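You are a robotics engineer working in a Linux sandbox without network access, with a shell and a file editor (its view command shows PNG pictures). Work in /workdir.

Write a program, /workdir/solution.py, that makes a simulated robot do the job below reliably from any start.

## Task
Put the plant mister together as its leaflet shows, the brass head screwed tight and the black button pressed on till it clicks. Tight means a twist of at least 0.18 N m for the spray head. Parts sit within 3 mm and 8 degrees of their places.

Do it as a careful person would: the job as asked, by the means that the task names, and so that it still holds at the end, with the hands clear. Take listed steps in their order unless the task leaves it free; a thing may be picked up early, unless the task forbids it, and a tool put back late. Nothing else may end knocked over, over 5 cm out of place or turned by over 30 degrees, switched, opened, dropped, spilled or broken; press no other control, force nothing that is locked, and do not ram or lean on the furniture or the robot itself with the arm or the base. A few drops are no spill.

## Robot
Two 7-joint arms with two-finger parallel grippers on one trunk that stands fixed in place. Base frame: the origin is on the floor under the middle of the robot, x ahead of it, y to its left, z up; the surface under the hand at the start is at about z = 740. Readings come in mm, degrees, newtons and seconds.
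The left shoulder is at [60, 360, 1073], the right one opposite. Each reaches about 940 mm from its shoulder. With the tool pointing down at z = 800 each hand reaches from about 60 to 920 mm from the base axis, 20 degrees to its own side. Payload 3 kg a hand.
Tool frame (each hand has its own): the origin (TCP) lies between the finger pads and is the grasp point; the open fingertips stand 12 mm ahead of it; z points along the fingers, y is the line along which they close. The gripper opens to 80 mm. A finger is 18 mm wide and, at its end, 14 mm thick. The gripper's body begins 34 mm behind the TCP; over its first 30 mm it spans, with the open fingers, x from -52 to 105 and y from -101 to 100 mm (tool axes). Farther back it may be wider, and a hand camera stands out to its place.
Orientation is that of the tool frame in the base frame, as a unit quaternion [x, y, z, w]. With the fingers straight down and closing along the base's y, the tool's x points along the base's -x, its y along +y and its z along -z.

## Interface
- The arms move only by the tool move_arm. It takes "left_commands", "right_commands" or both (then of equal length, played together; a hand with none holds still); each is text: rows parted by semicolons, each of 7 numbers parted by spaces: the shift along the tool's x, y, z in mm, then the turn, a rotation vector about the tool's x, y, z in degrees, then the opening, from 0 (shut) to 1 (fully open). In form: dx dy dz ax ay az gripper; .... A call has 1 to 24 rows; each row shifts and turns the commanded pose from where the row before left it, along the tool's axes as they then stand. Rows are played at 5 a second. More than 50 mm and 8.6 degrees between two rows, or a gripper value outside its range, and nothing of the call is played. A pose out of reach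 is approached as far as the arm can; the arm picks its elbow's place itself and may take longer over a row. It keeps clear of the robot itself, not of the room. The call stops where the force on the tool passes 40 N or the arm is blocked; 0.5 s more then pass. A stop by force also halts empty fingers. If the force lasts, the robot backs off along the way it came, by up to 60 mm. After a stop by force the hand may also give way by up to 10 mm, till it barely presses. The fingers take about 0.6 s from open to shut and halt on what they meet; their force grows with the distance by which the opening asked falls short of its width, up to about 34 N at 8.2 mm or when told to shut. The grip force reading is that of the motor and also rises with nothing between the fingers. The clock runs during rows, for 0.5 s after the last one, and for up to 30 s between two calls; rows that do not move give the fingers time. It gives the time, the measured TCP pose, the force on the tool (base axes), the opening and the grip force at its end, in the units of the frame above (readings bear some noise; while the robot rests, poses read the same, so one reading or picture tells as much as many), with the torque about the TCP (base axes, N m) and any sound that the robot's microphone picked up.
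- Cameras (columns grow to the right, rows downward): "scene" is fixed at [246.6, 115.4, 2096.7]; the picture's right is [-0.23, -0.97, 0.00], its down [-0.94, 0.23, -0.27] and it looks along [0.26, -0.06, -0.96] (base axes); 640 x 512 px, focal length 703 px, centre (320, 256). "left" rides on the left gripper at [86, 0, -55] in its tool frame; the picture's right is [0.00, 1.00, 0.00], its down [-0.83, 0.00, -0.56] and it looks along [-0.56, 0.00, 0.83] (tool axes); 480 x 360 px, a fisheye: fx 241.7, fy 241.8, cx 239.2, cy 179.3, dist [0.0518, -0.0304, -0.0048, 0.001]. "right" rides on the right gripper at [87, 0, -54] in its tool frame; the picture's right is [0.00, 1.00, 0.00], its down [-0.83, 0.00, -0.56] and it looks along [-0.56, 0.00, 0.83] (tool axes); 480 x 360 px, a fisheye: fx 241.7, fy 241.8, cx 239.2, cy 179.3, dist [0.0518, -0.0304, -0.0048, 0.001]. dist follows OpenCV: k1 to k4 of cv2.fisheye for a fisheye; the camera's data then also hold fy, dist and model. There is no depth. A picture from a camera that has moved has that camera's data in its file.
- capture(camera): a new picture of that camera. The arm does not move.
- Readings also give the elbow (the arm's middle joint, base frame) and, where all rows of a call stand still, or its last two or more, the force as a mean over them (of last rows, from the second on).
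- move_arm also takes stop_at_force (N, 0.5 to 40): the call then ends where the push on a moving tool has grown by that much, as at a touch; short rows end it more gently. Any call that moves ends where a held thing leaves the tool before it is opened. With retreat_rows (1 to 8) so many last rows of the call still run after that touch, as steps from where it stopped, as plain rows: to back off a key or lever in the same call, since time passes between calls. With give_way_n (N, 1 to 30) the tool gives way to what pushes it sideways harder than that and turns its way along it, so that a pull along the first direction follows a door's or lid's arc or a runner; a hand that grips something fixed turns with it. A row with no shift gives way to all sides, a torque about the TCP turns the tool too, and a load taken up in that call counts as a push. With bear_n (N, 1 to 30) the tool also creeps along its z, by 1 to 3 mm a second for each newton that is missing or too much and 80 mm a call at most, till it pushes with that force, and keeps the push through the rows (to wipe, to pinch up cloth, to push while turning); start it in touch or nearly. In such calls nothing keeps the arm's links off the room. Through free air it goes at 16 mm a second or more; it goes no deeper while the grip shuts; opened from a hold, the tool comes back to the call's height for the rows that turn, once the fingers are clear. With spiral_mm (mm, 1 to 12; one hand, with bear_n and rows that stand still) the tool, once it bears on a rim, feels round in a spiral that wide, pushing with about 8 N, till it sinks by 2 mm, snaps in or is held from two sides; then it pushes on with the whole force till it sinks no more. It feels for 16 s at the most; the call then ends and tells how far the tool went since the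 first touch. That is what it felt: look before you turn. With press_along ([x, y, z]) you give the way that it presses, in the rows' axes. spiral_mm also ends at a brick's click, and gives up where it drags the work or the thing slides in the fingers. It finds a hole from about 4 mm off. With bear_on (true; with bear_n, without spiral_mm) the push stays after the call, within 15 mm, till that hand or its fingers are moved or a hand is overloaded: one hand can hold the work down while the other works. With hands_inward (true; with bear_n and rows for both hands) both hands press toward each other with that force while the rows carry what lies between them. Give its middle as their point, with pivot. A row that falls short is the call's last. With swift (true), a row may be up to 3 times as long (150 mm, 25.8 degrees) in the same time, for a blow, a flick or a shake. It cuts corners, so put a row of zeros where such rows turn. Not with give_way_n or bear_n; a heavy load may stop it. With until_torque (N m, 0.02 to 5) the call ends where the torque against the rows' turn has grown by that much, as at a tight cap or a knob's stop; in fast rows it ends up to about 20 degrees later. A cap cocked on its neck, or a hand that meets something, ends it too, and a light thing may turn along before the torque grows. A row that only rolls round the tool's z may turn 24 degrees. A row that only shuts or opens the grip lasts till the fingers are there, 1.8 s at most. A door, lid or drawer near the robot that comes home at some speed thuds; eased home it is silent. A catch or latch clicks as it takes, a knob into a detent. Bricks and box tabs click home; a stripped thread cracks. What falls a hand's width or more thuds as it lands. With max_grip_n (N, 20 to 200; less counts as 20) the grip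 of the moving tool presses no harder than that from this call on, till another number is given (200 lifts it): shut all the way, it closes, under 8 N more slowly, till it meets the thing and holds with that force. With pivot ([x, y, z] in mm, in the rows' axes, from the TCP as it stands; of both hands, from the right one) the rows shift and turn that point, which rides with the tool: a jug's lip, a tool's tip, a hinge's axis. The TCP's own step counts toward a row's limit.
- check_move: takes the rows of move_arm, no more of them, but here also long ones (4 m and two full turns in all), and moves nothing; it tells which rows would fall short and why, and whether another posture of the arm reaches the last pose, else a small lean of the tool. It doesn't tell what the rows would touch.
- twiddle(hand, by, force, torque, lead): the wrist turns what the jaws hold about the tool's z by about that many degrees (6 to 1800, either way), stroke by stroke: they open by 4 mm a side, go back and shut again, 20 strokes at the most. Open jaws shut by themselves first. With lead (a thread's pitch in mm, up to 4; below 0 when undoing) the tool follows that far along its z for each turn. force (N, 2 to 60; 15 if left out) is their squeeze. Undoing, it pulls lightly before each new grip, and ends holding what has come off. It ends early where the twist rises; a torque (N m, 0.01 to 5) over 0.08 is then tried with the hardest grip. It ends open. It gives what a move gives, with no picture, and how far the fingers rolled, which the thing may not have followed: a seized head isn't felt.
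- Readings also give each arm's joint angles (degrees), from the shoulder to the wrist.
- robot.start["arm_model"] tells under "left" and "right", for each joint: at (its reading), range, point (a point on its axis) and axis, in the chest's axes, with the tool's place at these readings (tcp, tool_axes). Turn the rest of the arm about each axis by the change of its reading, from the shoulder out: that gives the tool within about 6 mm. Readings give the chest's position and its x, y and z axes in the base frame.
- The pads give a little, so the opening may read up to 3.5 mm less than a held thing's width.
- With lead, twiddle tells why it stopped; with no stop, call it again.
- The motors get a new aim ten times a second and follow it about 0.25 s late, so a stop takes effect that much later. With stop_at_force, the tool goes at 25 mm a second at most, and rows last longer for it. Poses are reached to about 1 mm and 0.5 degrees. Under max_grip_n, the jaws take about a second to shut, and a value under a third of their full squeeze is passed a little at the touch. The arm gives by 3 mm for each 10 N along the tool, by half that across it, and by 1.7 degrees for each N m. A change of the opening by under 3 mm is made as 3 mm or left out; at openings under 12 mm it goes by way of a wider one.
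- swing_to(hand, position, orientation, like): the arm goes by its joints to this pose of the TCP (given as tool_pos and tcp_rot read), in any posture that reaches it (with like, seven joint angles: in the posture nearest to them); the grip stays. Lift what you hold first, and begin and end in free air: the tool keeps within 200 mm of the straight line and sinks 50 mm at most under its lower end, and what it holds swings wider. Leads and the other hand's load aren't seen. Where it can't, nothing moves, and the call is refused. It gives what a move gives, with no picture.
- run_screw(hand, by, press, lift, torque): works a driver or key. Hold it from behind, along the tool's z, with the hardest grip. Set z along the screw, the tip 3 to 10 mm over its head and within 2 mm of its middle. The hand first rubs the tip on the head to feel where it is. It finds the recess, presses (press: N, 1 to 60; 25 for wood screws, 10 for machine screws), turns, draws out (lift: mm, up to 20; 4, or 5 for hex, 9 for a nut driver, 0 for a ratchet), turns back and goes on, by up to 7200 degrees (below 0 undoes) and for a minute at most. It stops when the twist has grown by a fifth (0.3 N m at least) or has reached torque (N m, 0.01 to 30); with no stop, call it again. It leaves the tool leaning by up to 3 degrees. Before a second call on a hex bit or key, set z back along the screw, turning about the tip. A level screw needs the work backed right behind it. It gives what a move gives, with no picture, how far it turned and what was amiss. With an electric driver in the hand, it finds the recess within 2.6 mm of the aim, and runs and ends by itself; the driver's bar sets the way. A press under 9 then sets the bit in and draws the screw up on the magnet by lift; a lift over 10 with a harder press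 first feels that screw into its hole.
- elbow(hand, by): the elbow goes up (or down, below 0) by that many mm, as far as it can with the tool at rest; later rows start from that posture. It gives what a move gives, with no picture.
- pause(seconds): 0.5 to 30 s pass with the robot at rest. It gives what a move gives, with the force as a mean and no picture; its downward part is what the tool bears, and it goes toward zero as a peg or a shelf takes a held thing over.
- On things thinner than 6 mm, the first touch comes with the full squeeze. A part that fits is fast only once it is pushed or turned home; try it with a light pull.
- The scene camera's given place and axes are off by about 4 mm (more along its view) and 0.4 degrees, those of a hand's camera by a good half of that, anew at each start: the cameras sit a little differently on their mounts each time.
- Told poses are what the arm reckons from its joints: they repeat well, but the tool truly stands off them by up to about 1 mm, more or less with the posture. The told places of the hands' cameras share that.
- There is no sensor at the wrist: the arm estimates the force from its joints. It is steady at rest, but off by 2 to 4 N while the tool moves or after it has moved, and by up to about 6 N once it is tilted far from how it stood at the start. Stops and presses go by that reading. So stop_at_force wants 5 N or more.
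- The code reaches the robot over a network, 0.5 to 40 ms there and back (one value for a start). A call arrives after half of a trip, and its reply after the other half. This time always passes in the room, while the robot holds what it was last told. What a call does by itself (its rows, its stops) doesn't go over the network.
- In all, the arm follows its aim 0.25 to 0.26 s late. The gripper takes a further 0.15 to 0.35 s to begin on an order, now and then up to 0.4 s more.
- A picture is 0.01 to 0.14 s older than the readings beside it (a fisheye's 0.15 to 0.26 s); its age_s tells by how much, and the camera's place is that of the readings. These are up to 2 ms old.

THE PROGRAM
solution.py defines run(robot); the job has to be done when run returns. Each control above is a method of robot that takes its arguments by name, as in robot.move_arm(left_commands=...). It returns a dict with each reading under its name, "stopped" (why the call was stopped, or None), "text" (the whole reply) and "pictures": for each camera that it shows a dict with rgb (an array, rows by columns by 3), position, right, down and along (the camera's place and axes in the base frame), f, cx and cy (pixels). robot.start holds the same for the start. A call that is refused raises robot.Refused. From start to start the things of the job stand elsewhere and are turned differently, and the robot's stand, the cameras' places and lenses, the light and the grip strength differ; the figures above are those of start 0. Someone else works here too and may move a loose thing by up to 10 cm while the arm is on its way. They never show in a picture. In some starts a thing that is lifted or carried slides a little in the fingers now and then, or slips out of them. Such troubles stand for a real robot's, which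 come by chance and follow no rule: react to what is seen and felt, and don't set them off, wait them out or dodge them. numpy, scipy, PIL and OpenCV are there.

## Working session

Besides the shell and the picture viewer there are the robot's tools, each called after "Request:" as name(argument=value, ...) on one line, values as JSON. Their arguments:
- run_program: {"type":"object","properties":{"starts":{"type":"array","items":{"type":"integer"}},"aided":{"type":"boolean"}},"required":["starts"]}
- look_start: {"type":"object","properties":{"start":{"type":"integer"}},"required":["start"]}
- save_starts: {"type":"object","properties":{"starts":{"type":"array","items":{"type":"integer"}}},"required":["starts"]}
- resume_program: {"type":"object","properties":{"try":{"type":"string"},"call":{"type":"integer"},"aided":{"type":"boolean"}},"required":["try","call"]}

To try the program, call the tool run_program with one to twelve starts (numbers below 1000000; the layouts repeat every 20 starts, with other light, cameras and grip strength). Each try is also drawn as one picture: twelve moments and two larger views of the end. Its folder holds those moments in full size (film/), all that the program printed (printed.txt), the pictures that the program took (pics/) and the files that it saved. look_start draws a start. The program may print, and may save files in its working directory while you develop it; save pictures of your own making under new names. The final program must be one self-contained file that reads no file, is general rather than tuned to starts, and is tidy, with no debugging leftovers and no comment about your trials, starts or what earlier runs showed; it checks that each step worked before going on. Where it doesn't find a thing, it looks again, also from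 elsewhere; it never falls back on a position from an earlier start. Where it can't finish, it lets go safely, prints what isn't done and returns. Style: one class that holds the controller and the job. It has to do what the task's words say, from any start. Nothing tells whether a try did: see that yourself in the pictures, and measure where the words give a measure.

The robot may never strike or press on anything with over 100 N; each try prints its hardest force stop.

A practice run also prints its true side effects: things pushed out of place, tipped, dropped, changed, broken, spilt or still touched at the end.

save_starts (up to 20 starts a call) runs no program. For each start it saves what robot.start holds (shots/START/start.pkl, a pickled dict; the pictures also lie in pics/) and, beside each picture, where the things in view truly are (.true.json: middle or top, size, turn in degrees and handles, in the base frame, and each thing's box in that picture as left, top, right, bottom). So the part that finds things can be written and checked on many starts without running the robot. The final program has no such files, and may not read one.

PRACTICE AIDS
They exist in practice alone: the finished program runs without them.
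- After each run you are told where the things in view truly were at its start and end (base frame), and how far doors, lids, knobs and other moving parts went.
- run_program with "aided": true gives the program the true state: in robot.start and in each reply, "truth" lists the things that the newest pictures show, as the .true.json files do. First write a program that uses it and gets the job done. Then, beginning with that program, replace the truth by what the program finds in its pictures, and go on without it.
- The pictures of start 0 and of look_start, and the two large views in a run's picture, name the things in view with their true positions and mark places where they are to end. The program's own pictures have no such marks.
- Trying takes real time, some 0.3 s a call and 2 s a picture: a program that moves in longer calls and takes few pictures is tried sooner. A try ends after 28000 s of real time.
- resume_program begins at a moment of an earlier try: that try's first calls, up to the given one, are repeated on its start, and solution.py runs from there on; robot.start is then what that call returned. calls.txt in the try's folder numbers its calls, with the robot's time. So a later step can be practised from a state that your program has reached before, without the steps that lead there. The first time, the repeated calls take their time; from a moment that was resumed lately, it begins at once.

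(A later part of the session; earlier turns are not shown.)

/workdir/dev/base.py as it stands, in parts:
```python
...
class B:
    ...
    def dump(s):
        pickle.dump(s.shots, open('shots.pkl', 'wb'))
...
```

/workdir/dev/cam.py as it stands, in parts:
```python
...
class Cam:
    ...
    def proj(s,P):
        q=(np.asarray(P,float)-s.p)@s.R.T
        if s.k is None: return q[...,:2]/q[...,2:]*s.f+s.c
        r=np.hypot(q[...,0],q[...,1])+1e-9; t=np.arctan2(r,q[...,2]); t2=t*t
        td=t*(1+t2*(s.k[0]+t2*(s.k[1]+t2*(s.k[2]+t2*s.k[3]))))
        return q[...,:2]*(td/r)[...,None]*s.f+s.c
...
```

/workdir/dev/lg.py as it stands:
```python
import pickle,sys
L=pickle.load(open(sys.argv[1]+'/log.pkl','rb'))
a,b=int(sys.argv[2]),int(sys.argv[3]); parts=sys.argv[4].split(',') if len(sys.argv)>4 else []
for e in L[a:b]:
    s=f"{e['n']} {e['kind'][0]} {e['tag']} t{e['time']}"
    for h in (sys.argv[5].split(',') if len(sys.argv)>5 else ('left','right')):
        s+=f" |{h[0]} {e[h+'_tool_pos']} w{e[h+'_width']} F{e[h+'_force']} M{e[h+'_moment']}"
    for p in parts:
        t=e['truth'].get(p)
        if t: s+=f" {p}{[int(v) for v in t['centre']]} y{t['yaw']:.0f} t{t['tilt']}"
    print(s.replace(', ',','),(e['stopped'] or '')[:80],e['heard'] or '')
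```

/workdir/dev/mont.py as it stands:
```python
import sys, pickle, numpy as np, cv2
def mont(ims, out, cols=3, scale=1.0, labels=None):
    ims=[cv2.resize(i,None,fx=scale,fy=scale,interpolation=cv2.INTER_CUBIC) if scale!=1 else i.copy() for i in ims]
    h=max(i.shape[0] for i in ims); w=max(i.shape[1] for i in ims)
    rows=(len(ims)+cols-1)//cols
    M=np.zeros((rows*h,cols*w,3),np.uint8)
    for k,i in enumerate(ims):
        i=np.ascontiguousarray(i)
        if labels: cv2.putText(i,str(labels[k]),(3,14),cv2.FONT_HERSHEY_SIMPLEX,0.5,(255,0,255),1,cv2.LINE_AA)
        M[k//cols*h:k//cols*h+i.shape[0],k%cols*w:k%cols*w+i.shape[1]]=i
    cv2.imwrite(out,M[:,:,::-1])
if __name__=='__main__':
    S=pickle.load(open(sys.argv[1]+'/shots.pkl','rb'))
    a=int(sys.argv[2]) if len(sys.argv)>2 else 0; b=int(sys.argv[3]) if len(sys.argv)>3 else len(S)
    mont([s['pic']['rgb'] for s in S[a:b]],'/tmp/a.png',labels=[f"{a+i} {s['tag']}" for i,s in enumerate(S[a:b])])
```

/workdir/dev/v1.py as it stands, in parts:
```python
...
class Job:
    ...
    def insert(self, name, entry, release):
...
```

```bash
cd /workdir
for s in 13 14 15 17; do python dev/lg.py runs/018_start$s -7 -2 head right | cut -c1-150; done;  python dev/lg.py runs/018_start18 -7 99 bottle left | cut -c1-150
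python - <<'E'
import pickle,glob,numpy as np
from scipy.spatial.transform import Rotation as Ro
for r in sorted(glob.glob('/workdir/runs/01[478]*')):
    L=pickle.load(open(r+'/log.pkl','rb')); out=[]
    for part in ('barrel','spring','plunger','head','button'):
        seq=[]
        for e in L:
            if e['tag'].split()[-1]==part and e['tag'].split()[0] in('lift','lifted','carry','over','entry') and part in e['truth']:
                c=np.array(e['truth'][part]['centre']); h=min(('left','right'),key=lambda h:np.linalg.norm(c-e[h+'_tool_pos']))
                seq.append((Ro.from_quat(e[h+'_tcp_rot']).as_matrix().T@(c-e[h+'_tool_pos']),e['truth'][part]['tilt']))
        if len(seq)>1:
            d=seq[-1][0]-seq[0][0]
            nom=dict(barrel=62,spring=16,plunger=29,head=4,button=6)[part]
            if abs(seq[-1][0][2]-nom)>2 or np.linalg.norm(d)>2 or seq[-1][1]>2: out.append((part,[ (list(np.round(a).astype(int).tolist()),t) for a,t in seq[::2]]))
    print(r[-11:],out)
E
```

```text
72 c hover head t86.1 |r [796.0,-252.7,805.2] w63.0 F[-0.3,0.7,-0.4] M[-0.12,0.18,0.26] head[786,-256,756] y15 t0  
73 m grasp head t87.4 |r [797.1,-253.0,761.2] w63.0 F[-0.3,0.5,0.1] M[-0.01,-0.07,0.13] head[786,-256,756] y15 t0  
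74 m grasp head t89.0 |r [797.3,-253.2,760.4] w36.7 F[-0.1,0.7,0.2] M[0.04,-0.02,0.17] head[786,-255,756] y15 t0  
75 m lift head t90.4 |r [796.4,-253.9,873.3] w0.0 F[1.6,-0.1,-1.2] M[-0.05,0.27,0.29] head[807,-262,756] y11 t0 stopped in row 5 (right hand): the hel
76 c fail t90.4 |r [796.4,-253.9,873.3] w0.0 F[1.6,-0.1,-1.2] M[-0.05,0.27,0.29] head[807,-262,756] y11 t0  
75 c hover head t90.3 |r [617.9,-265.0,805.8] w63.0 F[-0.1,1.4,0.8] M[-0.26,-0.09,0.07] head[629,-269,756] y159 t0  
76 m grasp head t91.7 |r [618.6,-264.8,759.8] w63.0 F[0.7,-0.1,0.1] M[-0.04,0.04,0.15] head[629,-269,756] y159 t0  
77 m grasp head t93.5 |r [618.4,-264.9,759.4] w37.1 F[0.9,0.4,-0.3] M[-0.1,0.06,0.13] head[629,-269,756] y159 t0  
78 m lift head t94.7 |r [619.3,-264.2,869.0] w0.0 F[0.4,0.2,-0.5] M[-0.01,0.08,-0.13] head[619,-254,756] y169 t0 stopped in row 4 (right hand): the he
79 c fail t94.7 |r [619.3,-264.2,869.0] w0.0 F[0.4,0.2,-0.5] M[-0.01,0.08,-0.13] head[619,-254,756] y169 t0  
70 c hover head t78.4 |r [645.3,-114.9,805.4] w63.1 F[-1.4,-0.5,1.1] M[0.03,-0.03,-0.06] head[638,-122,756] y43 t0  
71 m grasp head t79.8 |r [646.1,-114.1,760.0] w63.1 F[-0.9,0.5,0.4] M[-0.09,-0.04,-0.07] head[638,-122,756] y43 t0  
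72 m grasp head t80.9 |r [646.3,-114.0,759.8] w36.1 F[-0.6,0.1,-0.8] M[-0.02,-0.02,-0.07] head[639,-122,756] y43 t0  
73 m lift head t82.2 |r [646.7,-115.2,859.2] w0.0 F[-0.6,-0.2,0.2] M[-0.12,-0.12,0.04] head[636,-115,756] y38 t0 stopped in row 4 (right hand): the he
74 c fail t82.2 |r [646.7,-115.2,859.2] w0.0 F[-0.6,-0.2,0.2] M[-0.12,-0.12,0.04] head[636,-115,756] y38 t0  
70 c hover head t85.6 |r [598.2,-146.3,805.3] w63.0 F[-0.9,-0.6,-0.1] M[0.08,-0.09,0.17] head[591,-155,756] y54 t0  
71 m grasp head t87.0 |r [597.1,-145.2,760.4] w63.0 F[-1.3,-0.3,-0.6] M[-0.01,-0.23,0.12] head[591,-155,756] y54 t0  
72 m grasp head t88.8 |r [597.1,-145.3,760.1] w36.1 F[-1.2,-0.5,-0.7] M[0.0,-0.23,0.12] head[591,-155,756] y54 t0  
73 m lift head t90.2 |r [597.1,-145.5,867.1] w0.0 F[-0.6,1.0,-1.5] M[-0.06,0.12,0.02] head[593,-129,756] y33 t0 stopped in row 4 (right hand): the hel
74 c fail t90.2 |r [597.1,-145.5,867.1] w0.0 F[-0.6,1.0,-1.5] M[-0.06,0.12,0.02] head[593,-129,756] y33 t0  
17 c hover bottle t24.5 |l [699.1,241.6,893.3] w53.0 F[0.6,-0.8,-0.1] M[0.11,-0.03,-0.08] bottle[699,241,797] y-89 t0  
18 m grasp bottle t25.8 |l [697.9,241.3,847.1] w53.0 F[-0.2,-1.4,0.9] M[-0.02,0.0,-0.15] bottle[699,241,797] y-89 t0  
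19 m grasp bottle t26.9 |l [698.3,240.6,848.3] w28.1 F[-1.0,-1.1,3.4] M[0.0,0.1,-0.28] bottle[699,240,798] y-89 t0  
20 m carry bottle t28.1 |l [697.4,241.8,964.4] w0.0 F[-0.8,-1.9,-2.0] M[0.2,-0.08,-0.21] bottle[697,242,799] y-93 t4 stopped in row 4 (left hand): the
21 c fail t28.1 |l [697.4,241.8,964.4] w0.0 F[-0.8,-1.9,-2.0] M[0.2,-0.08,-0.21] bottle[696,243,800] y-93 t6  
22 c fail t28.1 |l [697.4,241.8,964.4] w0.0 F[-0.8,-1.9,-2.0] M[0.2,-0.08,-0.21] bottle[693,243,800] y-93 t9  
23 c fail t28.1 |l [697.4,241.8,964.4] w0.0 F[-0.8,-1.9,-2.0] M[0.2,-0.08,-0.21] bottle[692,243,801] y-93 t10  
/014_start0 [('barrel', [([1, 0, 62], 2), ([0, 0, 62], 2), ([1, 0, 62], 2), ([0, 1, 62], 2), ([0, 1, 114], 0)]), ('spring', [([-2, -1, 15], 1), ([-1, 0, 16], 1), ([-2, 0, 16], 1), ([-2, 0, 16], 1), ([-1, -1, 108], 0)]), ('plunger', [([0, 0, 29], 1), ([0, -1, 28], 0), ([0, 0, 28], 0), ([0, 0, 29], 1), ([1, 1, 60], 0)]), ('head', [([10, -1, 4], 0), ([10, 0, 3], 0), ([10, -1, 3], 0), ([11, 0, 3], 0), ([10, 0, 114], 0)]), ('button', [([-1, 0, 4], 0), ([0, 0, 4], 0), ([-1, 0, 4], 0), ([-1, 0, 4], 0), ([0, 1, 4], 0)])]
/014_start2 [('barrel', [([1, 1, 62], 2), ([0, 1, 62], 1), ([1, 1, 62], 1), ([0, 0, 62], 1), ([0, 0, 114], 0)]), ('spring', [([0, 0, 16], 0), ([0, 0, 16], 1), ([0, 0, 16], 0), ([0, 0, 16], 0), ([2, -1, 108], 0)]), ('plunger', [([-1, 0, 29], 1), ([0, 0, 29], 0), ([0, 0, 28], 1), ([0, 0, 28], 0), ([0, 0, 61], 0)]), ('head', [([-11, 0, 4], 1), ([-11, 0, 3], 0), ([-11, 0, 3], 0), ([-11, 0, 3], 0), ([-11, -1, 114], 0)])]
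/017_start1 [('barrel', [([1, 0, 61], 2), ([0, 0, 62], 2), ([0, -1, 62], 2), ([0, -1, 62], 2), ([-2, 0, 113], 0)]), ('spring', [([0, 0, 17], 0), ([0, 0, 16], 0), ([0, 0, 16], 0), ([1, 0, 17], 0), ([1, -1, 107], 0)]), ('plunger', [([0, 0, 29], 0), ([1, 0, 29], 1), ([1, 0, 29], 1), ([0, -1, 29], 0), ([0, -1, 60], 0)]), ('head', [([-12, 1, 3], 0), ([-12, 1, 3], 0), ([-12, 0, 4], 0), ([-12, 1, 3], 0), ([-11, -1, 113], 0)]), ('button', [([1, 0, 5], 1), ([0, 1, 5], 0), ([1, 0, 5], 1), ([1, 1, 5], 1), ([1, 1, 5], 0), ([0, 0, 71], 0)])]
/017_start3 [('barrel', [([0, 0, 61], 1), ([0, 0, 62], 1), ([1, 0, 62], 1), ([0, 0, 62], 1), ([-1, 1, 114], 0)]), ('spring', [([-1, 0, 16], 1), ([-1, 0, 16], 1), ([-1, 0, 15], 1), ([-1, 0, 15], 1), ([0, -1, 108], 0)]), ('plunger', [([1, 1, 28], 0), ([1, 0, 28], 1), ([1, 0, 30], 0), ([1, 0, 29], 0), ([-1, 0, 61], 0)]), ('head', [([-11, 2, 3], 0), ([-11, 2, 4], 0), ([-10, 2, 3], 0), ([-10, 2, 3], 0), ([-12, 2, 114], 0)]), ('button', [([1, 0, 6], 0), ([1, 0, 6], 0), ([2, 0, 6], 0), ([2, 0, 6], 0), ([4, 0, 6], 1), ([1, 0, 70], 1)])]
/017_start4 [('barrel', [([0, 0, 61], 1), ([1, 1, 61], 1), ([0, 0, 61], 1), ([0, 0, 61], 1), ([-1, -1, 112], 0)]), ('spring', [([-1, 0, 16], 0), ([-1, 0, 16], 0), ([-1, 0, 16], 0), ([-1, 0, 15], 0), ([-2, -1, 109], 0)]), ('plunger', [([0, 0, 29], 0), ([0, 0, 29], 0), ([0, 0, 29], 0), ([0, 0, 29], 0), ([1, 1, 61], 0)]), ('head', [([10, -1, 5], 0), ([9, -1, 5], 0), ([9, -1, 5], 0), ([9, -1, 5], 0), ([10, -2, 12], 0)]), ('button', [([0, 0, 5], 0), ([0, 0, 6], 1), ([0, 0, 5], 0), ([0, 1, 5], 0), ([2, 1, 4], 0), ([1, -1, 72], 0)])]
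/017_start5 [('barrel', [([-1, -1, 62], 2), ([-1, 0, 62], 1), ([-2, 0, 62], 1), ([-1, 0, 62], 1), ([-1, -1, 114], 0)]), ('spring', [([0, 0, 16], 0), ([-1, 0, 17], 0), ([0, -1, 17], 0), ([0, 0, 17], 0), ([-2, 0, 108], 0)]), ('plunger', [([1, -1, 28], 1), ([1, -1, 29], 0), ([0, 0, 30], 0), ([0, 0, 30], 0), ([0, 0, 61], 0)]), ('head', [([-11, 0, 4], 0), ([-12, 0, 4], 0), ([-11, 0, 4], 0), ([-12, 0, 3], 0), ([-12, 0, 114], 0)]), ('button', [([-1, -1, 5], 0), ([-1, -1, 6], 0), ([-1, 0, 5], 0), ([0, 0, 6], 0), ([0, -1, 6], 0), ([0, 0, 71], 0)])]
/017_start6 [('barrel', [([0, 0, 62], 2), ([0, 1, 63], 2), ([0, 1, 62], 1), ([0, 0, 62], 1), ([0, 1, 113], 0)]), ('spring', [([1, 0, 15], 1), ([1, -1, 15], 1), ([2, 0, 15], 1), ([1, -1, 15], 1), ([0, 1, 108], 0)]), ('plunger', [([-1, 0, 28], 1), ([0, 0, 29], 1), ([0, 0, 29], 1), ([0, 0, 29], 1), ([-1, -2, 61], 0)]), ('head', [([-9, 7, 3], 0), ([-9, 7, 3], 0), ([-9, 7, 3], 0), ([-9, 7, 3], 0), ([-9, 6, 114], 0)]), ('button', [([-1, 0, 5], 0), ([0, 0, 5], 0), ([-1, 0, 5], 0), ([-1, 0, 5], 0), ([0, 0, 4], 0), ([-1, 0, 71], 0)])]
/017_start7 [('barrel', [([0, 1, 63], 2), ([0, 1, 63], 2), ([0, 0, 62], 2), ([1, 0, 63], 2), ([-1, 0, 114], 0)]), ('spring', [([1, -1, 16], 1), ([1, -1, 16], 1), ([1, -1, 16], 1), ([1, -1, 16], 1), ([2, 1, 108], 0)]), ('plunger', [([0, 0, 29], 1), ([0, 0, 29], 1), ([0, 0, 29], 1), ([0, -1, 29], 1), ([0, -1, 60], 0)]), ('head', [([11, 0, 4], 0), ([11, -1, 4], 0), ([12, 0, 4], 0), ([11, -1, 4], 0), ([11, 1, 114], 0)])]
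018_start10 [('barrel', [([0, 0, 62], 2), ([0, -1, 62], 1), ([0, 0, 62], 1), ([-1, 0, 62], 1), ([0, 0, 114], 0)]), ('spring', [([0, 0, 16], 0), ([0, 0, 16], 0), ([0, 0, 16], 0), ([0, 0, 15], 0), ([1, 0, 108], 0)]), ('plunger', [([1, 0, 29], 1), ([1, 0, 29], 1), ([0, -1, 29], 1), ([0, 0, 30], 1), ([0, 1, 60], 0)]), ('head', [([11, 0, 3], 0), ([11, 0, 3], 1), ([12, 0, 4], 1), ([11, 0, 3], 1), ([12, 0, 114], 0)]), ('button', [([0, 0, 6], 1), ([0, 0, 6], 0), ([0, 0, 5], 0), ([-1, 0, 6], 0), ([1, 0, 6], 0), ([0, 1, 71], 0)])]
018_start11 [('barrel', [([0, -1, 62], 2), ([0, -1, 62], 2), ([0, -2, 62], 1), ([1, -1, 62], 1), ([-2, 0, 114], 0)]), ('spring', [([1, -1, 17], 0), ([1, -1, 17], 0), ([1, 0, 17], 0), ([1, 0, 17], 0), ([-1, 0, 107], 0)]), ('plunger', [([0, -1, 29], 1), ([1, 0, 29], 1), ([0, 0, 29], 1), ([0, 0, 28], 0), ([1, -1, 60], 0)]), ('head', [([8, 7, 4], 0), ([8, 7, 4], 0), ([8, 7, 4], 0), ([8, 7, 4], 1), ([9, 5, 114], 0)])]
018_start12 [('barrel', [([-1, 1, 63], 2), ([-1, 0, 62], 2), ([0, 0, 62], 2), ([-1, 1, 62], 2), ([-1, 0, 114], 0)]), ('spring', [([0, 1, 14], 1), ([-1, 1, 14], 0), ([-1, 1, 14], 0), ([-1, 1, 14], 1), ([-1, 0, 108], 0)]), ('plunger', [([0, 0, 27], 0), ([-1, 0, 27], 0), ([0, 1, 27], 0), ([0, 0, 27], 0), ([0, 0, 61], 0)]), ('head', [([10, -6, 4], 1), ([10, -6, 4], 1), ([10, -6, 4], 1), ([9, -6, 4], 1), ([9, -6, 114], 0)])]
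018_start13 [('barrel', [([0, 0, 61], 1), ([0, 0, 61], 1), ([0, 1, 61], 1), ([0, -1, 62], 1), ([0, -1, 114], 0)]), ('spring', [([1, -1, 17], 0), ([1, 0, 21], 1), ([1, 0, 21], 1), ([1, 0, 21], 0), ([0, 1, 108], 0)]), ('plunger', [([0, -1, 28], 0), ([0, 0, 28], 0), ([0, 0, 29], 0), ([0, -1, 29], 0), ([1, -1, 61], 0)])]
018_start14 [('barrel', [([1, 0, 62], 2), ([2, 0, 62], 2), ([1, 0, 62], 2), ([1, 0, 62], 1), ([-2, -1, 114], 0)]), ('spring', [([-1, 0, 16], 0), ([0, 0, 15], 0), ([0, 0, 16], 0), ([0, 0, 15], 0), ([0, 0, 107], 0)]), ('plunger', [([-1, 0, 28], 0), ([-1, 0, 28], 0), ([-1, -1, 28], 0), ([-1, -1, 28], 1), ([-1, 0, 60], 0)])]
018_start15 [('barrel', [([0, 0, 62], 2), ([0, 0, 62], 2), ([0, 0, 62], 2), ([1, -1, 65], 2), ([0, -1, 114], 0)]), ('spring', [([0, -1, 17], 0), ([0, -1, 17], 0), ([0, 0, 17], 0), ([0, -2, 16], 1), ([0, -2, 108], 0)]), ('plunger', [([-1, 0, 28], 1), ([0, 0, 28], 1), ([-1, 0, 28], 1), ([-1, 0, 29], 1), ([-1, -1, 60], 0)])]
018_start16 [('barrel', [([0, 0, 62], 2), ([0, 1, 62], 1), ([0, 1, 62], 2), ([-1, 1, 62], 2), ([0, -2, 114], 0)]), ('spring', [([0, 1, 15], 1), ([0, 1, 16], 0), ([0, 1, 16], 1), ([0, 1, 16], 1), ([0, 0, 108], 0)]), ('plunger', [([1, 1, 29], 1), ([0, 0, 29], 1), ([0, 0, 29], 1), ([0, 1, 29], 1), ([0, -1, 61], 0)]), ('head', [([12, -2, 5], 1), ([11, -1, 5], 1), ([11, -1, 5], 0), ([11, -1, 4], 0), ([10, -1, 114], 0)])]
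018_start17 [('barrel', [([-1, 0, 61], 1), ([-1, 1, 62], 2), ([0, 0, 62], 2), ([-1, 0, 62], 1), ([-2, -1, 114], 0)]), ('spring', [([0, 0, 16], 0), ([0, 0, 16], 0), ([0, 0, 16], 0), ([0, 0, 16], 0), ([-2, -1, 107], 0)]), ('plunger', [([0, 0, 29], 0), ([1, 0, 29], 0), ([1, 0, 28], 0), ([1, 0, 29], 0), ([1, -1, 60], 0)])]
018_start18 []
018_start19 [('barrel', [([0, 0, 62], 2), ([1, 0, 62], 2), ([0, 0, 62], 2), ([0, -1, 62], 2), ([1, 0, 114], 0)]), ('spring', [([0, -1, 16], 1), ([0, -1, 16], 1), ([0, 0, 16], 1), ([0, 0, 15], 1), ([-1, 0, 108], 0)]), ('plunger', [([1, 0, 28], 1), ([1, -1, 29], 0), ([1, 0, 29], 0), ([1, 0, 29], 1), ([-1, 0, 60], 0)])]
/018_start8 [('barrel', [([-1, 1, 63], 1), ([0, 1, 63], 1), ([-1, 1, 63], 1), ([0, 1, 62], 1), ([0, 0, 114], 0)]), ('spring', [([-1, 0, 16], 1), ([0, 0, 16], 1), ([0, 0, 15], 1), ([0, -1, 16], 1), ([-1, 0, 108], 0)]), ('plunger', [([0, 0, 29], 1), ([1, 0, 29], 1), ([1, 0, 29], 0), ([1, 0, 29], 1), ([0, -1, 61], 0)]), ('head', [([-11, 2, 3], 0), ([-11, 3, 4], 1), ([-11, 3, 3], 0), ([-11, 2, 4], 0), ([-10, 3, 115], 0)]), ('button', [([0, 0, 7], 0), ([0, 0, 7], 0), ([0, 0, 7], 0), ([0, 0, 7], 0), ([0, 1, 7], 0), ([-1, 0, 72], 0)])]
/018_start9 [('barrel', [([0, 1, 62], 1), ([0, 1, 61], 1), ([0, 1, 62], 1), ([-1, 1, 61], 1), ([2, -2, 115], 0)]), ('spring', [([0, 0, 16], 0), ([0, 0, 16], 0), ([-1, 1, 15], 0), ([0, 0, 15], 0), ([0, -2, 108], 0)]), ('plunger', [([0, -1, 28], 0), ([0, 0, 28], 1), ([-1, 0, 28], 0), ([0, 0, 28], 0), ([0, -1, 61], 0)]), ('head', [([10, 5, 4], 0), ([10, 4, 3], 0), ([10, 5, 3], 0), ([10, 5, 3], 0), ([10, 5, 114], 0)]), ('button', [([0, 0, 6], 0), ([0, 0, 6], 0), ([0, 0, 6], 0), ([-1, 0, 6], 0), ([0, 1, 6], 0), ([0, 1, 72], 0)])]
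```

```bash
cd /workdir
cat > dev/data.py <<'E'
import pickle,glob,os,sys,numpy as np,cv2
from scipy.spatial.transform import Rotation as Ro
sys.path.insert(0,'/workdir/dev')
from mont import mont
np.set_printoptions(precision=2,suppress=True,linewidth=200)
def runs(pat='01[478]*'): return sorted(glob.glob('/workdir/runs/'+pat),key=lambda r:(int(r.split('start')[1]),r))
def load(r): return pickle.load(open(r+'/log.pkl','rb'))
def tool(e,h): return np.array(e[h+'_tool_pos'],float),Ro.from_quat(e[h+'_tcp_rot']).as_matrix()
def unit(a): return np.array([np.cos(np.radians(a)),np.sin(np.radians(a)),0])
def tbase(t,name):
    p=np.array([*t['centre'][:2],t['foot_top_z'][0]],float)
    return p-11*unit(t['yaw']+180) if name=='head' else p
E
cat > dev/calib0.py <<'E'
from data import *
from cam import Cam
from scipy.ndimage import map_coordinates
from scipy.optimize import least_squares
S=[]
for r in runs():
    L=load(r)
    for h in ('left','right'):
        e=L[0]; S.append((e['pictures'][h],*tool(e,h),e[h+'_width']))
pickle.dump(S,open('/tmp/S.pkl','wb'))
ims=[]
for pic,p,R,w in S[:6]:
    c=Cam(pic); print(R.T@(c.p-p),w,c.f,c.c)
    im=cv2.resize((255*(pic['rgb']/255.)**.6).astype(np.uint8),None,fx=5,fy=5,interpolation=cv2.INTER_CUBIC)
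    for s in (1,-1):
        P=[(9,s*48,z) for z in np.linspace(-8,12,11)]+[(x,s*48,-8) for x in np.linspace(-9,9,10)]
        for u,v in c.proj(p+np.array(P)@R.T): cv2.circle(im,(int(u*5+2),int(v*5+2)),2,(255,0,0),-1)
    ims.append(np.hstack([im[1120:1520,480:880],im[1120:1520,1520:1920]]))
mont(ims,'/tmp/a.png',cols=2)
E
cd dev; python calib0.py
```

```text
[ 85.4   0.9 -55.6] 80.0 [241.7 241.8] [239.2 179.3]
[ 85.81   1.6  -53.83] 80.0 [241.7 241.8] [239.2 179.3]
[ 85.19   0.27 -55.27] 80.0 [241.7 241.8] [239.2 179.3]
[ 84.5   0.3 -54.8] 80.0 [241.7 241.8] [239.2 179.3]
[ 84.99   0.42 -55.37] 80.0 [241.7 241.8] [239.2 179.3]
[ 84.81   0.73 -54.43] 80.0 [241.7 241.8] [239.2 179.3]
```

View /tmp/a.png

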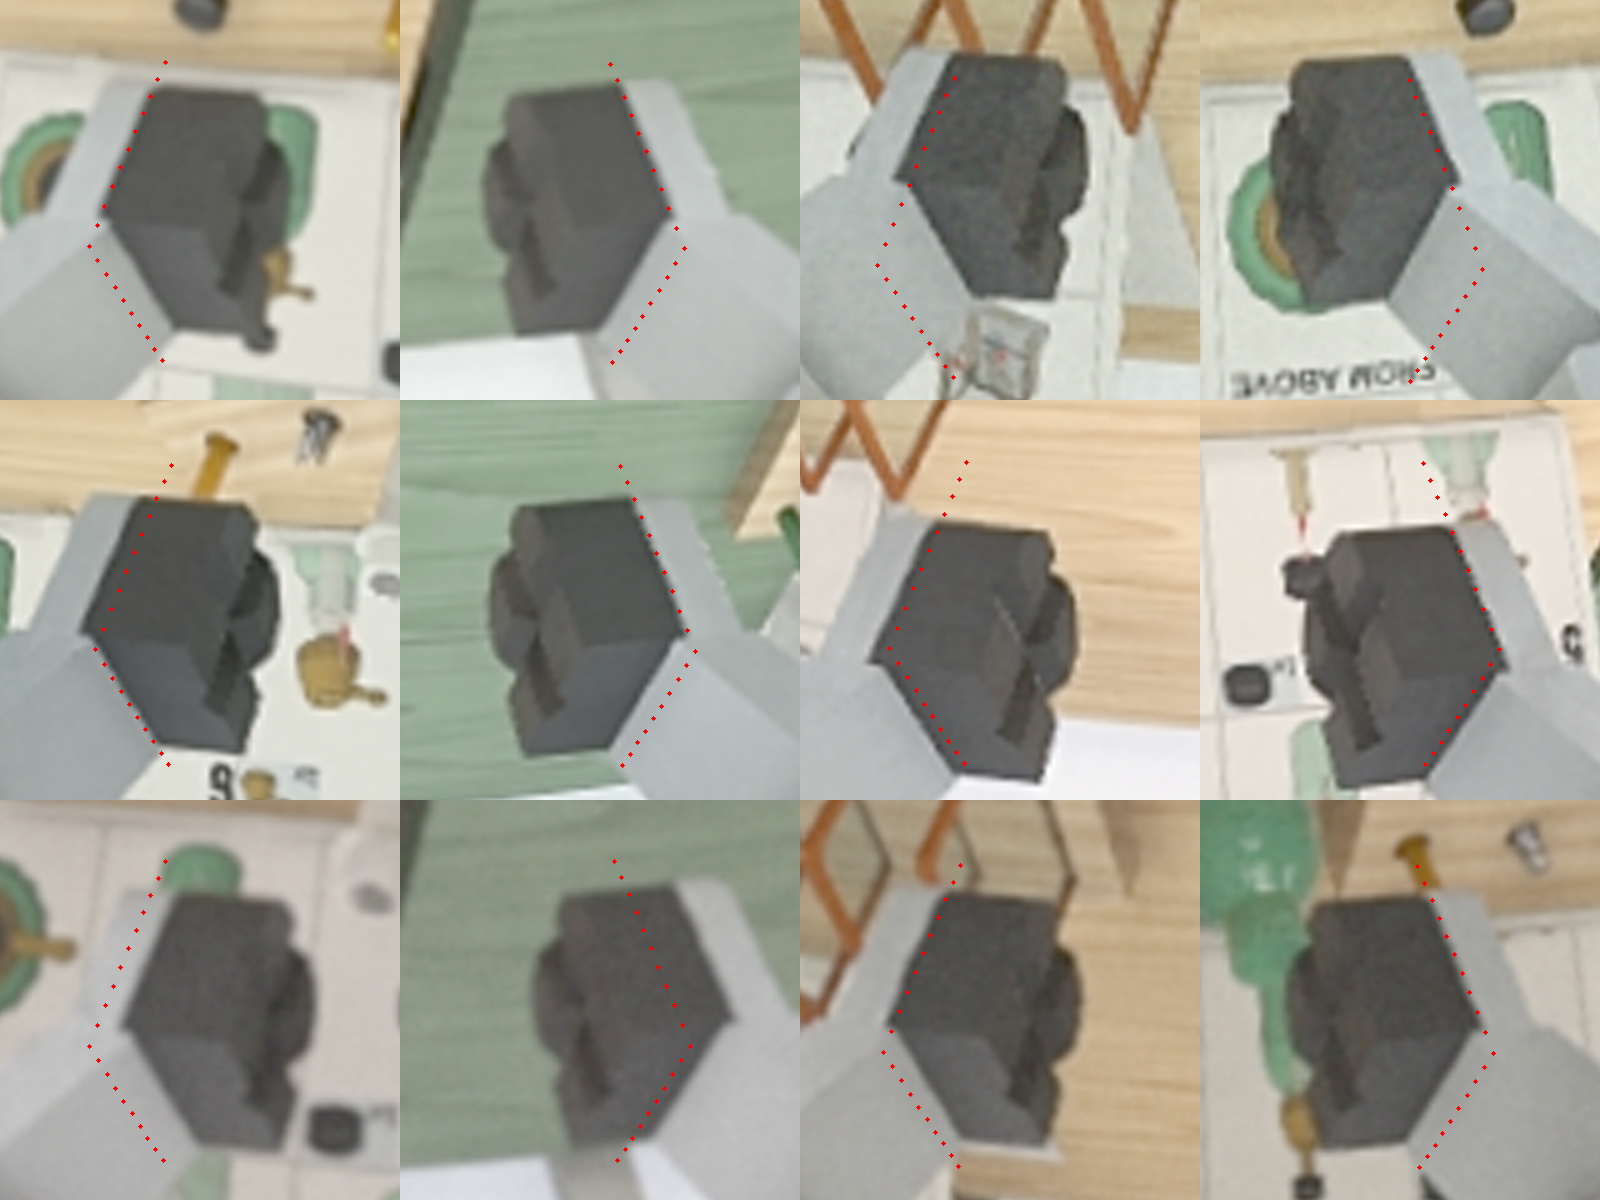

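```bash
cd /workdir/dev; cat > calib1.py <<'E'
from data import *
from cam import Cam
from scipy.ndimage import map_coordinates
from scipy.optimize import minimize
rng=np.random.default_rng(0)
def climb(score,best,spread,rounds=9,n=300):
    best=np.array(best,float); spread=np.array(spread,float)
    for r in range(rounds):
        t=best+rng.uniform(-1,1,(n*(6 if r==0 else 1),len(best)))*spread; t[0]=best; s=score(t); best=t[s.argmax()]; spread=spread*0.55
    return best,s.max()
def edges(w,t=8,x0=9,zb=-6):
    P=[];N=[]
    for s in (1,-1):
        for z in np.linspace(zb+2,zb+15,8): P.append((x0,s*(w/2+t),z)); N.append((0,s,0))
        for x in np.linspace(x0-15,x0-2,8): P.append((x,s*(w/2+t),zb)); N.append((0,s,0))
    return np.array(P),np.array(N,float)
def calib(pic,p,R,w,**kw):
    c=Cam(pic); g=cv2.GaussianBlur(pic['rgb'].mean(2).astype(np.float32),(0,0),0.7); P,N=edges(w,**kw)
    def sc(D,d):
        f=lambda Q: map_coordinates(g,c.proj(p+(Q[None]-D[:,None])@R.T)[...,::-1].transpose(2,0,1),order=1)
        return (f(P+d*N)-f(P-d*N)).mean(1)
    b,_=climb(lambda D:sc(D,2.0),[0,0,0],[9,9,9],rounds=4)
    return climb(lambda D:sc(D,0.5),b,[1.5,1.5,1.5])
if __name__=='__main__':
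    A=[];B=[]
    for r in runs():
        L=load(r)
        for h in ('left','right'):
            e=L[0]; d,s=calib(e['pictures'][h],*tool(e,h),e[h+'_width']); A.append(d)
            for e in L:
                if e['pictures'] and h in e['pictures'] and e['tag'] in('hover plunger',):
                    d2,s2=calib(e['pictures'][h],*tool(e,h),e[h+'_width']); B.append(d2-d)
    A=np.array(A);B=np.array(B); print(A.mean(0),A.std(0),abs(A).max(0)); print(B.mean(0),B.std(0),len(B))
E
time python calib1.py
```

```text
[-1.74  0.31  0.63] [1.9  1.73 2.31] [5.55 4.28 6.09]
[-1.82  0.04  0.21] [0.32 0.34 0.2 ] 19
real	0m2.691s
user	0m2.755s
sys	0m0.132s
```

```bash
cd /workdir/dev; cat > calib2.py <<'E'
from calib1 import *
D=[]
for r in runs():
    L=load(r)
    for h in ('left','right'):
        D.append([(e['pictures'][h],*tool(e,h),e[h+'_width']) for e in [L[0]]+[e for e in L if e['pictures'] and h in e['pictures'] and e['tag']=='hover plunger']])
for s in range(20):
    d=pickle.load(open(f'/workdir/shots/{s}/start.pkl','rb'))
for kw in (dict(t=8.5,x0=9,zb=-6),dict(t=8.8,x0=9,zb=-6),dict(t=8.8,x0=9,zb=-6.5),dict(t=9,x0=8.75,zb=-6.5)):
    A=[];B=[]
    for l in D:
        d=[calib(*x,**kw)[0] for x in l]; A.append(d[0]); B+=[x-d[0] for x in d[1:]]
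    A=np.array(A);B=np.array(B); print(kw,A.mean(0),A.std(0),'|',B.mean(0),B.std(0))
E
python calib2.py; python - <<'E'
import sys; sys.path.insert(0,'/workdir/dev')
from data import *
for r in runs()[:6]:
    L=load(r); s=''
    for e in L:
        if e['pictures'] and 'right' in e['pictures'] and e['tag'] in ('start','survey','hover head','stroke','over head'):
            im=e['pictures']['right']['rgb']; s+=f" {e['tag'][:4]}{np.median(im[30:200,100:380].reshape(-1,3),0).astype(int)}{np.median(im[350:358,200:280].reshape(-1,3),0).astype(int)}"
    print(s[:260])
E
```

```text
{'t': 8.5, 'x0': 9, 'zb': -6} [-0.96  0.32  0.13] [1.92 1.75 2.33] | [-1.14  0.04 -0.23] [0.33 0.33 0.2 ]
{'t': 8.8, 'x0': 9, 'zb': -6} [-0.5   0.32 -0.17] [1.92 1.75 2.34] | [-0.72  0.04 -0.49] [0.34 0.32 0.2 ]
{'t': 8.8, 'x0': 9, 'zb': -6.5} [-0.5   0.32 -0.67] [1.92 1.75 2.34] | [-0.72  0.04 -0.49] [0.34 0.32 0.2 ]
{'t': 9, 'x0': 8.75, 'zb': -6.5} [-0.44  0.32 -0.87] [1.92 1.76 2.36] | [-0.46  0.04 -0.67] [0.33 0.32 0.2 ]
 star[179 156 110][134 141 135] surv[188 163 115][153 160 155] surv[176 152 107][142 150 144] hove[144 125  86][118 114  98] over[176 153 107][135 137 127] stro[187 163 115][193 198 187] stro[171 149 104][181 184 171] stro[166 144 100][175 178 165] stro[182 15
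 star[220 181 132][206 199 189] surv[245 204 152][244 233 218] surv[222 184 135][218 209 195] hove[171 140 100][211 201 187] over[219 182 135][245 246 249] stro[212 177 133][131 127 119] stro[216 179 134][113 116 118] stro[225 187 140][120 122 124] stro[209 17
 star[145 115  77][118 113 105] surv[168 135  93][156 149 140] surv[164 132  91][135 129 119] hove[142 113  77][132 122 109] over[148 119  82][116 109 100] stro[137 110  74][151 142 131] stro[147 119  81][149 138 125] stro[158 127  87][159 147 134] stro[153 12
 star[250 204 152][200 186 172] surv[238 194 146][187 174 162] surv[240 196 147][160 149 130] hove[160 127  91][195 160 119] over[228 184 138][166 158 147] stro[236 193 148][168 159 142] stro[249 204 155][190 169 146] stro[243 198 151][181 163 140] stro[236 19
 star[230 187 136][175 166 157] surv[211 171 124][172 165 157] surv[242 197 144][185 175 165] hove[178 144 102][156 137 115] hove[190 153 108][159 139 119] hove[204 165 117][169 148 126] over[183 148 107][137 128 118] stro[168 134  94][182 175 166] stro[186 14
 star[210 167 120][221 207 193] surv[225 180 129][235 218 202] surv[218 173 125][227 211 196] stro[215 171 125][188 166 124] stro[209 167 121][152 131 105] stro[218 174 127][205 184 151] stro[216 173 126][205 183 150] stro[212 170 123][127 113 100] stro[199 15
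```

```bash
cd /workdir/dev; cat > gal.py <<'E'
from data import *
from cam import Cam
def gal(items,rs,half=55,scale=1.6):
    ims=[];lab=[]
    for tag,part,dz in items:
        for r in rs:
            L=LOG[r]; im=np.zeros((2*half,2*half,3),np.uint8)
            for e in L:
                if e['pictures'] and e['tag']==tag and part in e['truth']:
                    pic=list(e['pictures'].values())[0]; u,v=Cam(pic).proj(np.array(e['truth'][part]['centre'])+[0,0,dz]).astype(int)
                    im=np.pad(pic['rgb'],((200,200),(200,200),(0,0)))[v+200-half:v+200+half,u+200-half:u+200+half]
            ims.append(im);lab.append(r.split('start')[1])
    mont(ims,'/tmp/a.png',cols=len(rs),scale=scale,labels=lab)
if __name__=='__main__':
    rs=[runs()[i] for i in (0,1,2,3,5,8,12,13,17,19)]
    LOG={r:load(r) for r in rs}
    gal([('hover barrel','barrel',35),('hover spring','spring',5),('hover plunger','plunger',10),('hover head','head',0),('hover button','button',0),('over barrel','bottle',20),('over spring','barrel',70),('over head','plunger',25)],rs)
E
python gal.py
```

```text
(no output)
```

View /tmp/a.png

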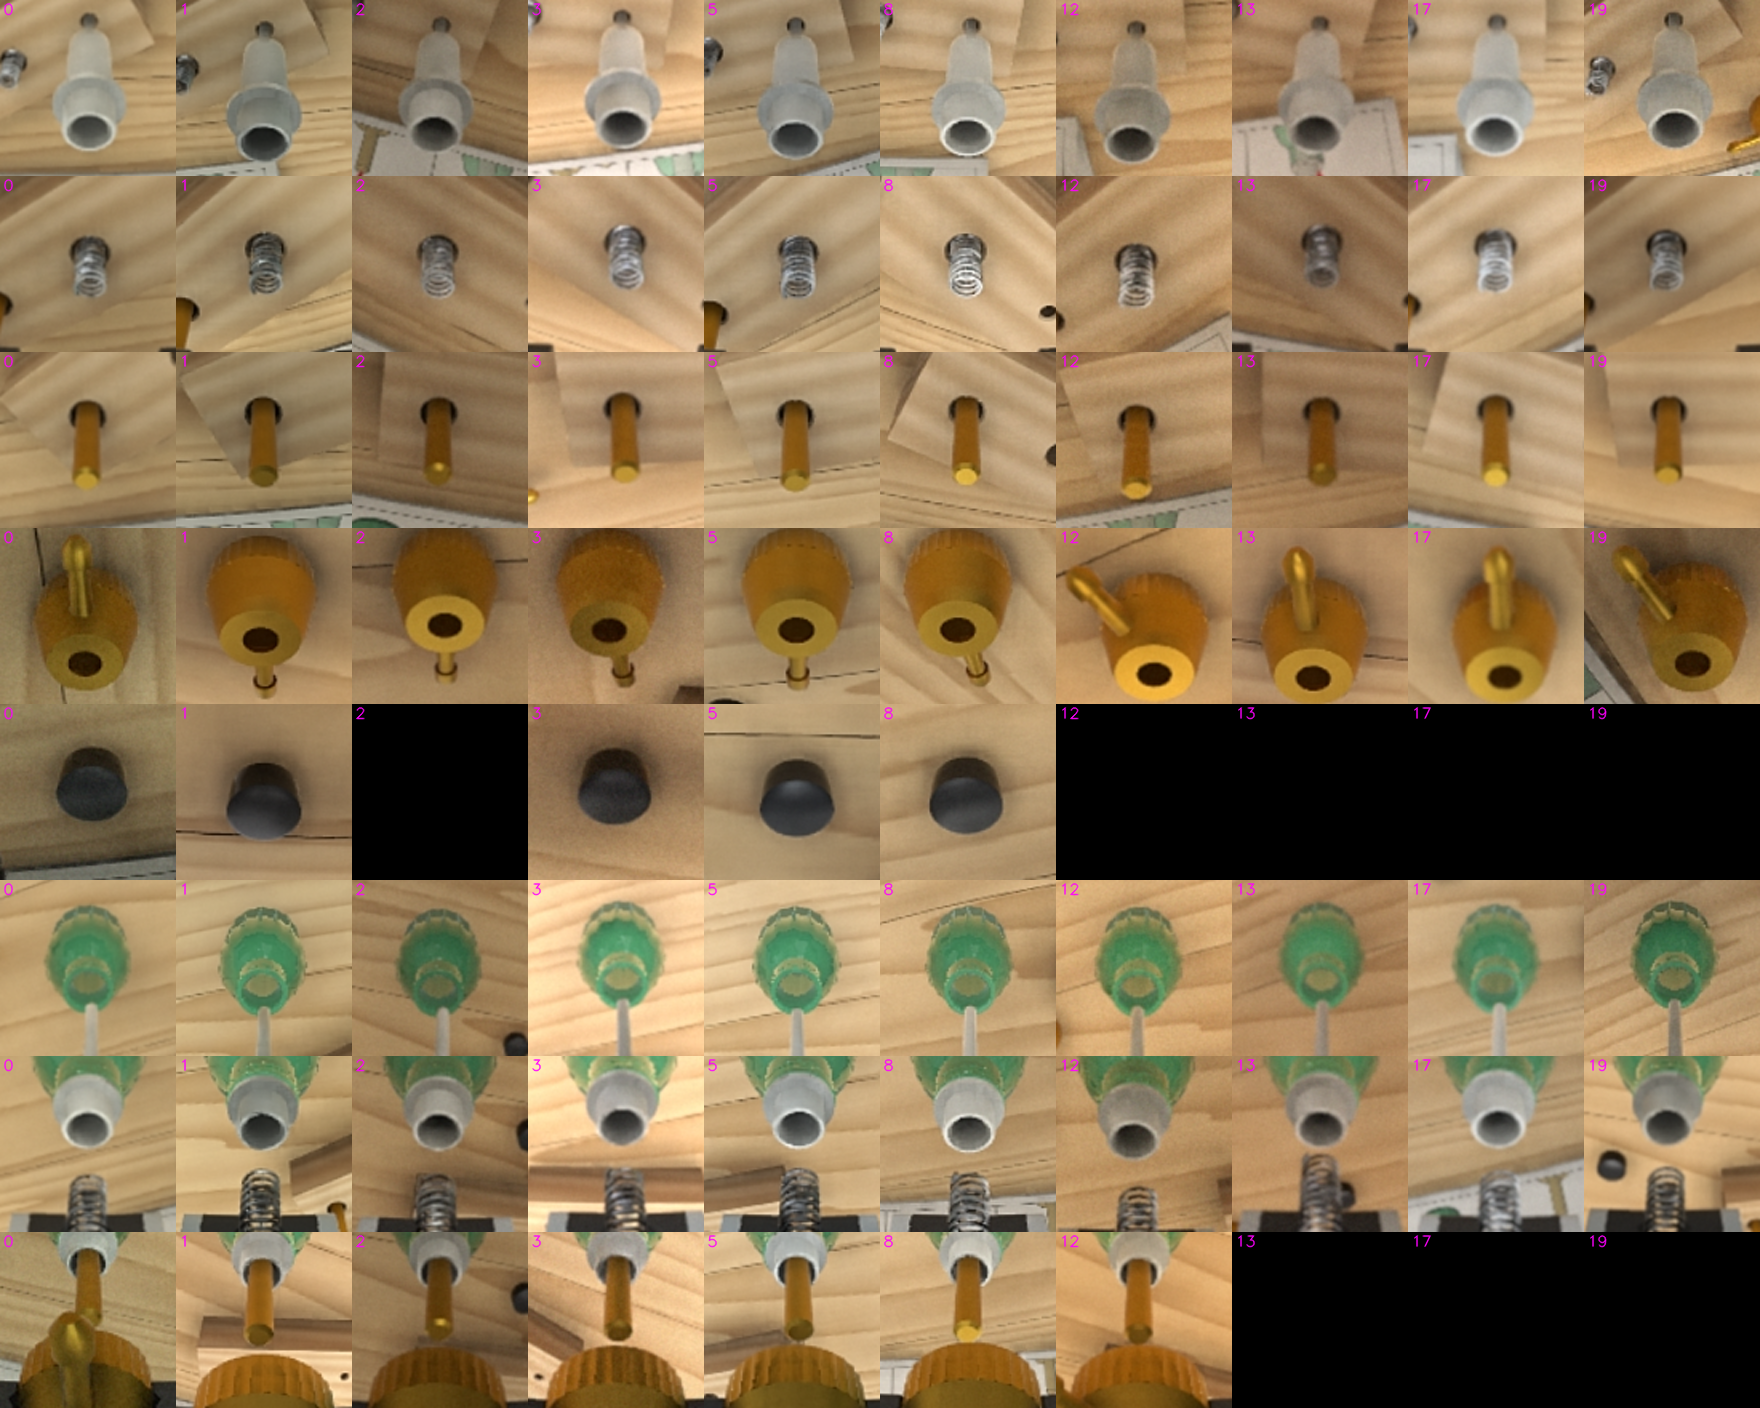

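```bash
cd /workdir/dev; cat > col.py <<'E'
from calib1 import *
import matplotlib
E
cat > col.py <<'E'
from calib1 import *
Z=dict(bottle=(30,60,100),barrel=(65,85,105),spring=(18,25),plunger=(35,45,55),head=(8,18),button=(5,10))
out={}
for r in runs():
    L=load(r); cal={};wood={}
    for h in ('left','right'):
        cal[h]=calib(L[0]['pictures'][h],*tool(L[0],h),80,t=8.8,x0=9.4,zb=-5.8)[0]
    for e in L:
        if e['pictures'] and (e['tag']=='survey' or e['tag'].startswith('hover')):
            h,pic=list(e['pictures'].items())[0]
            if h=='scene': continue
            c=Cam(pic); c.p=c.p+tool(e,h)[1]@cal[h]
            im=cv2.GaussianBlur(pic['rgb'].astype(np.float32),(0,0),0.7)
            if h not in wood: wood[h]=np.median(im[40:200,140:340].reshape(-1,3),0)
            rel=np.log((im+8)/(wood[h]+8)); F=np.dstack([rel[...,1]-rel[...,0],rel[...,2]-(rel[...,0]+rel[...,1])/2,rel[...,1]])
            def add(k,P):
                uv=c.proj(P).round().astype(int); ok=(uv[:,0]>30)&(uv[:,0]<450)&(uv[:,1]>5)&(uv[:,1]<225)
                out.setdefault((k,e['tag'][:5]),[]).extend(F[uv[ok,1],uv[ok,0]])
            for k,zs in Z.items():
                if k in e['truth'] and (e['tag']=='survey' or e['tag']=='hover '+k): add(k,tbase(e['truth'][k],k)+np.array([[0,0,z] for z in zs]))
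            if e['tag']=='survey': add('wood',np.c_[rng.uniform(430,740,200),rng.uniform(-250,250,200),np.full(200,740)])
            elif e['tag'][6:] in ('head','button'): add('wood',tbase(e['truth'][e['tag'][6:]],e['tag'][6:])+np.array([[0,26,0],[0,-26,0],[26,0,0],[-26,0,0]]))
for k,v in sorted(out.items()):
    v=np.array(v); print(k,len(v),*[np.percentile(v[:,i],[3,15,50,85,97]) for i in range(3)])
E
python col.py
```

```text
('barrel', 'hover') 57 [0.1  0.12 0.15 0.16 0.17] [0.21 0.24 0.29 0.31 0.33] [-0.29 -0.21 -0.04  0.08  0.13]
('barrel', 'surve') 161 [0.09 0.11 0.15 0.17 0.18] [0.18 0.23 0.28 0.32 0.34] [-0.34 -0.14  0.03  0.11  0.2 ]
('bottle', 'hover') 21 [0.5  0.56 0.66 0.78 0.8 ] [0.24 0.27 0.33 0.36 0.37] [-0.42 -0.33 -0.21 -0.11 -0.02]
('bottle', 'surve') 209 [0.3  0.45 0.62 0.73 0.77] [0.07 0.16 0.26 0.33 0.35] [-0.45 -0.36 -0.23 -0.13 -0.03]
('button', 'hover') 18 [0.15 0.16 0.18 0.19 0.19] [0.33 0.35 0.38 0.41 0.42] [-1.55 -1.41 -1.17 -0.97 -0.86]
('button', 'surve') 124 [0.09 0.15 0.17 0.18 0.19] [0.24 0.35 0.38 0.4  0.41] [-1.1  -0.93 -0.79 -0.57 -0.47]
('head', 'hover') 43 [-0.26 -0.25 -0.16 -0.07 -0.02] [-1.39 -1.28 -1.01 -0.71 -0.2 ] [-0.97 -0.82 -0.66 -0.39 -0.22]
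('head', 'surve') 134 [-0.26 -0.24 -0.12 -0.05 -0.04] [-1.33 -1.24 -0.85 -0.63 -0.58] [-1.67 -0.69 -0.51 -0.2  -0.  ]
('plunger', 'hover') 57 [-0.29 -0.27 -0.26 -0.18 -0.05] [-1.32 -1.25 -1.18 -1.02 -0.7 ] [-0.9  -0.83 -0.7  -0.6  -0.19]
('plunger', 'surve') 176 [-0.26 -0.25 -0.21 -0.1   0.  ] [-1.21 -1.03 -0.83 -0.59 -0.42] [-0.74 -0.64 -0.53 -0.32  0.16]
('spring', 'hover') 38 [0.11 0.15 0.17 0.18 0.19] [0.27 0.32 0.36 0.39 0.41] [-0.64 -0.5  -0.28 -0.04  0.06]
('spring', 'surve') 128 [0.05 0.11 0.14 0.17 0.18] [0.16 0.25 0.32 0.37 0.39] [-1.05 -0.62 -0.33 -0.16 -0.01]
('wood', 'hover') 121 [-0.24 -0.09 -0.02  0.01  0.09] [-1.06 -0.66 -0.03  0.01  0.21] [-1.29 -0.66 -0.39 -0.2   0.  ]
('wood', 'surve') 15417 [-0.05 -0.02  0.    0.03  0.34] [-0.09 -0.04  0.    0.05  0.26] [-0.69 -0.18  0.01  0.1   0.18]
```

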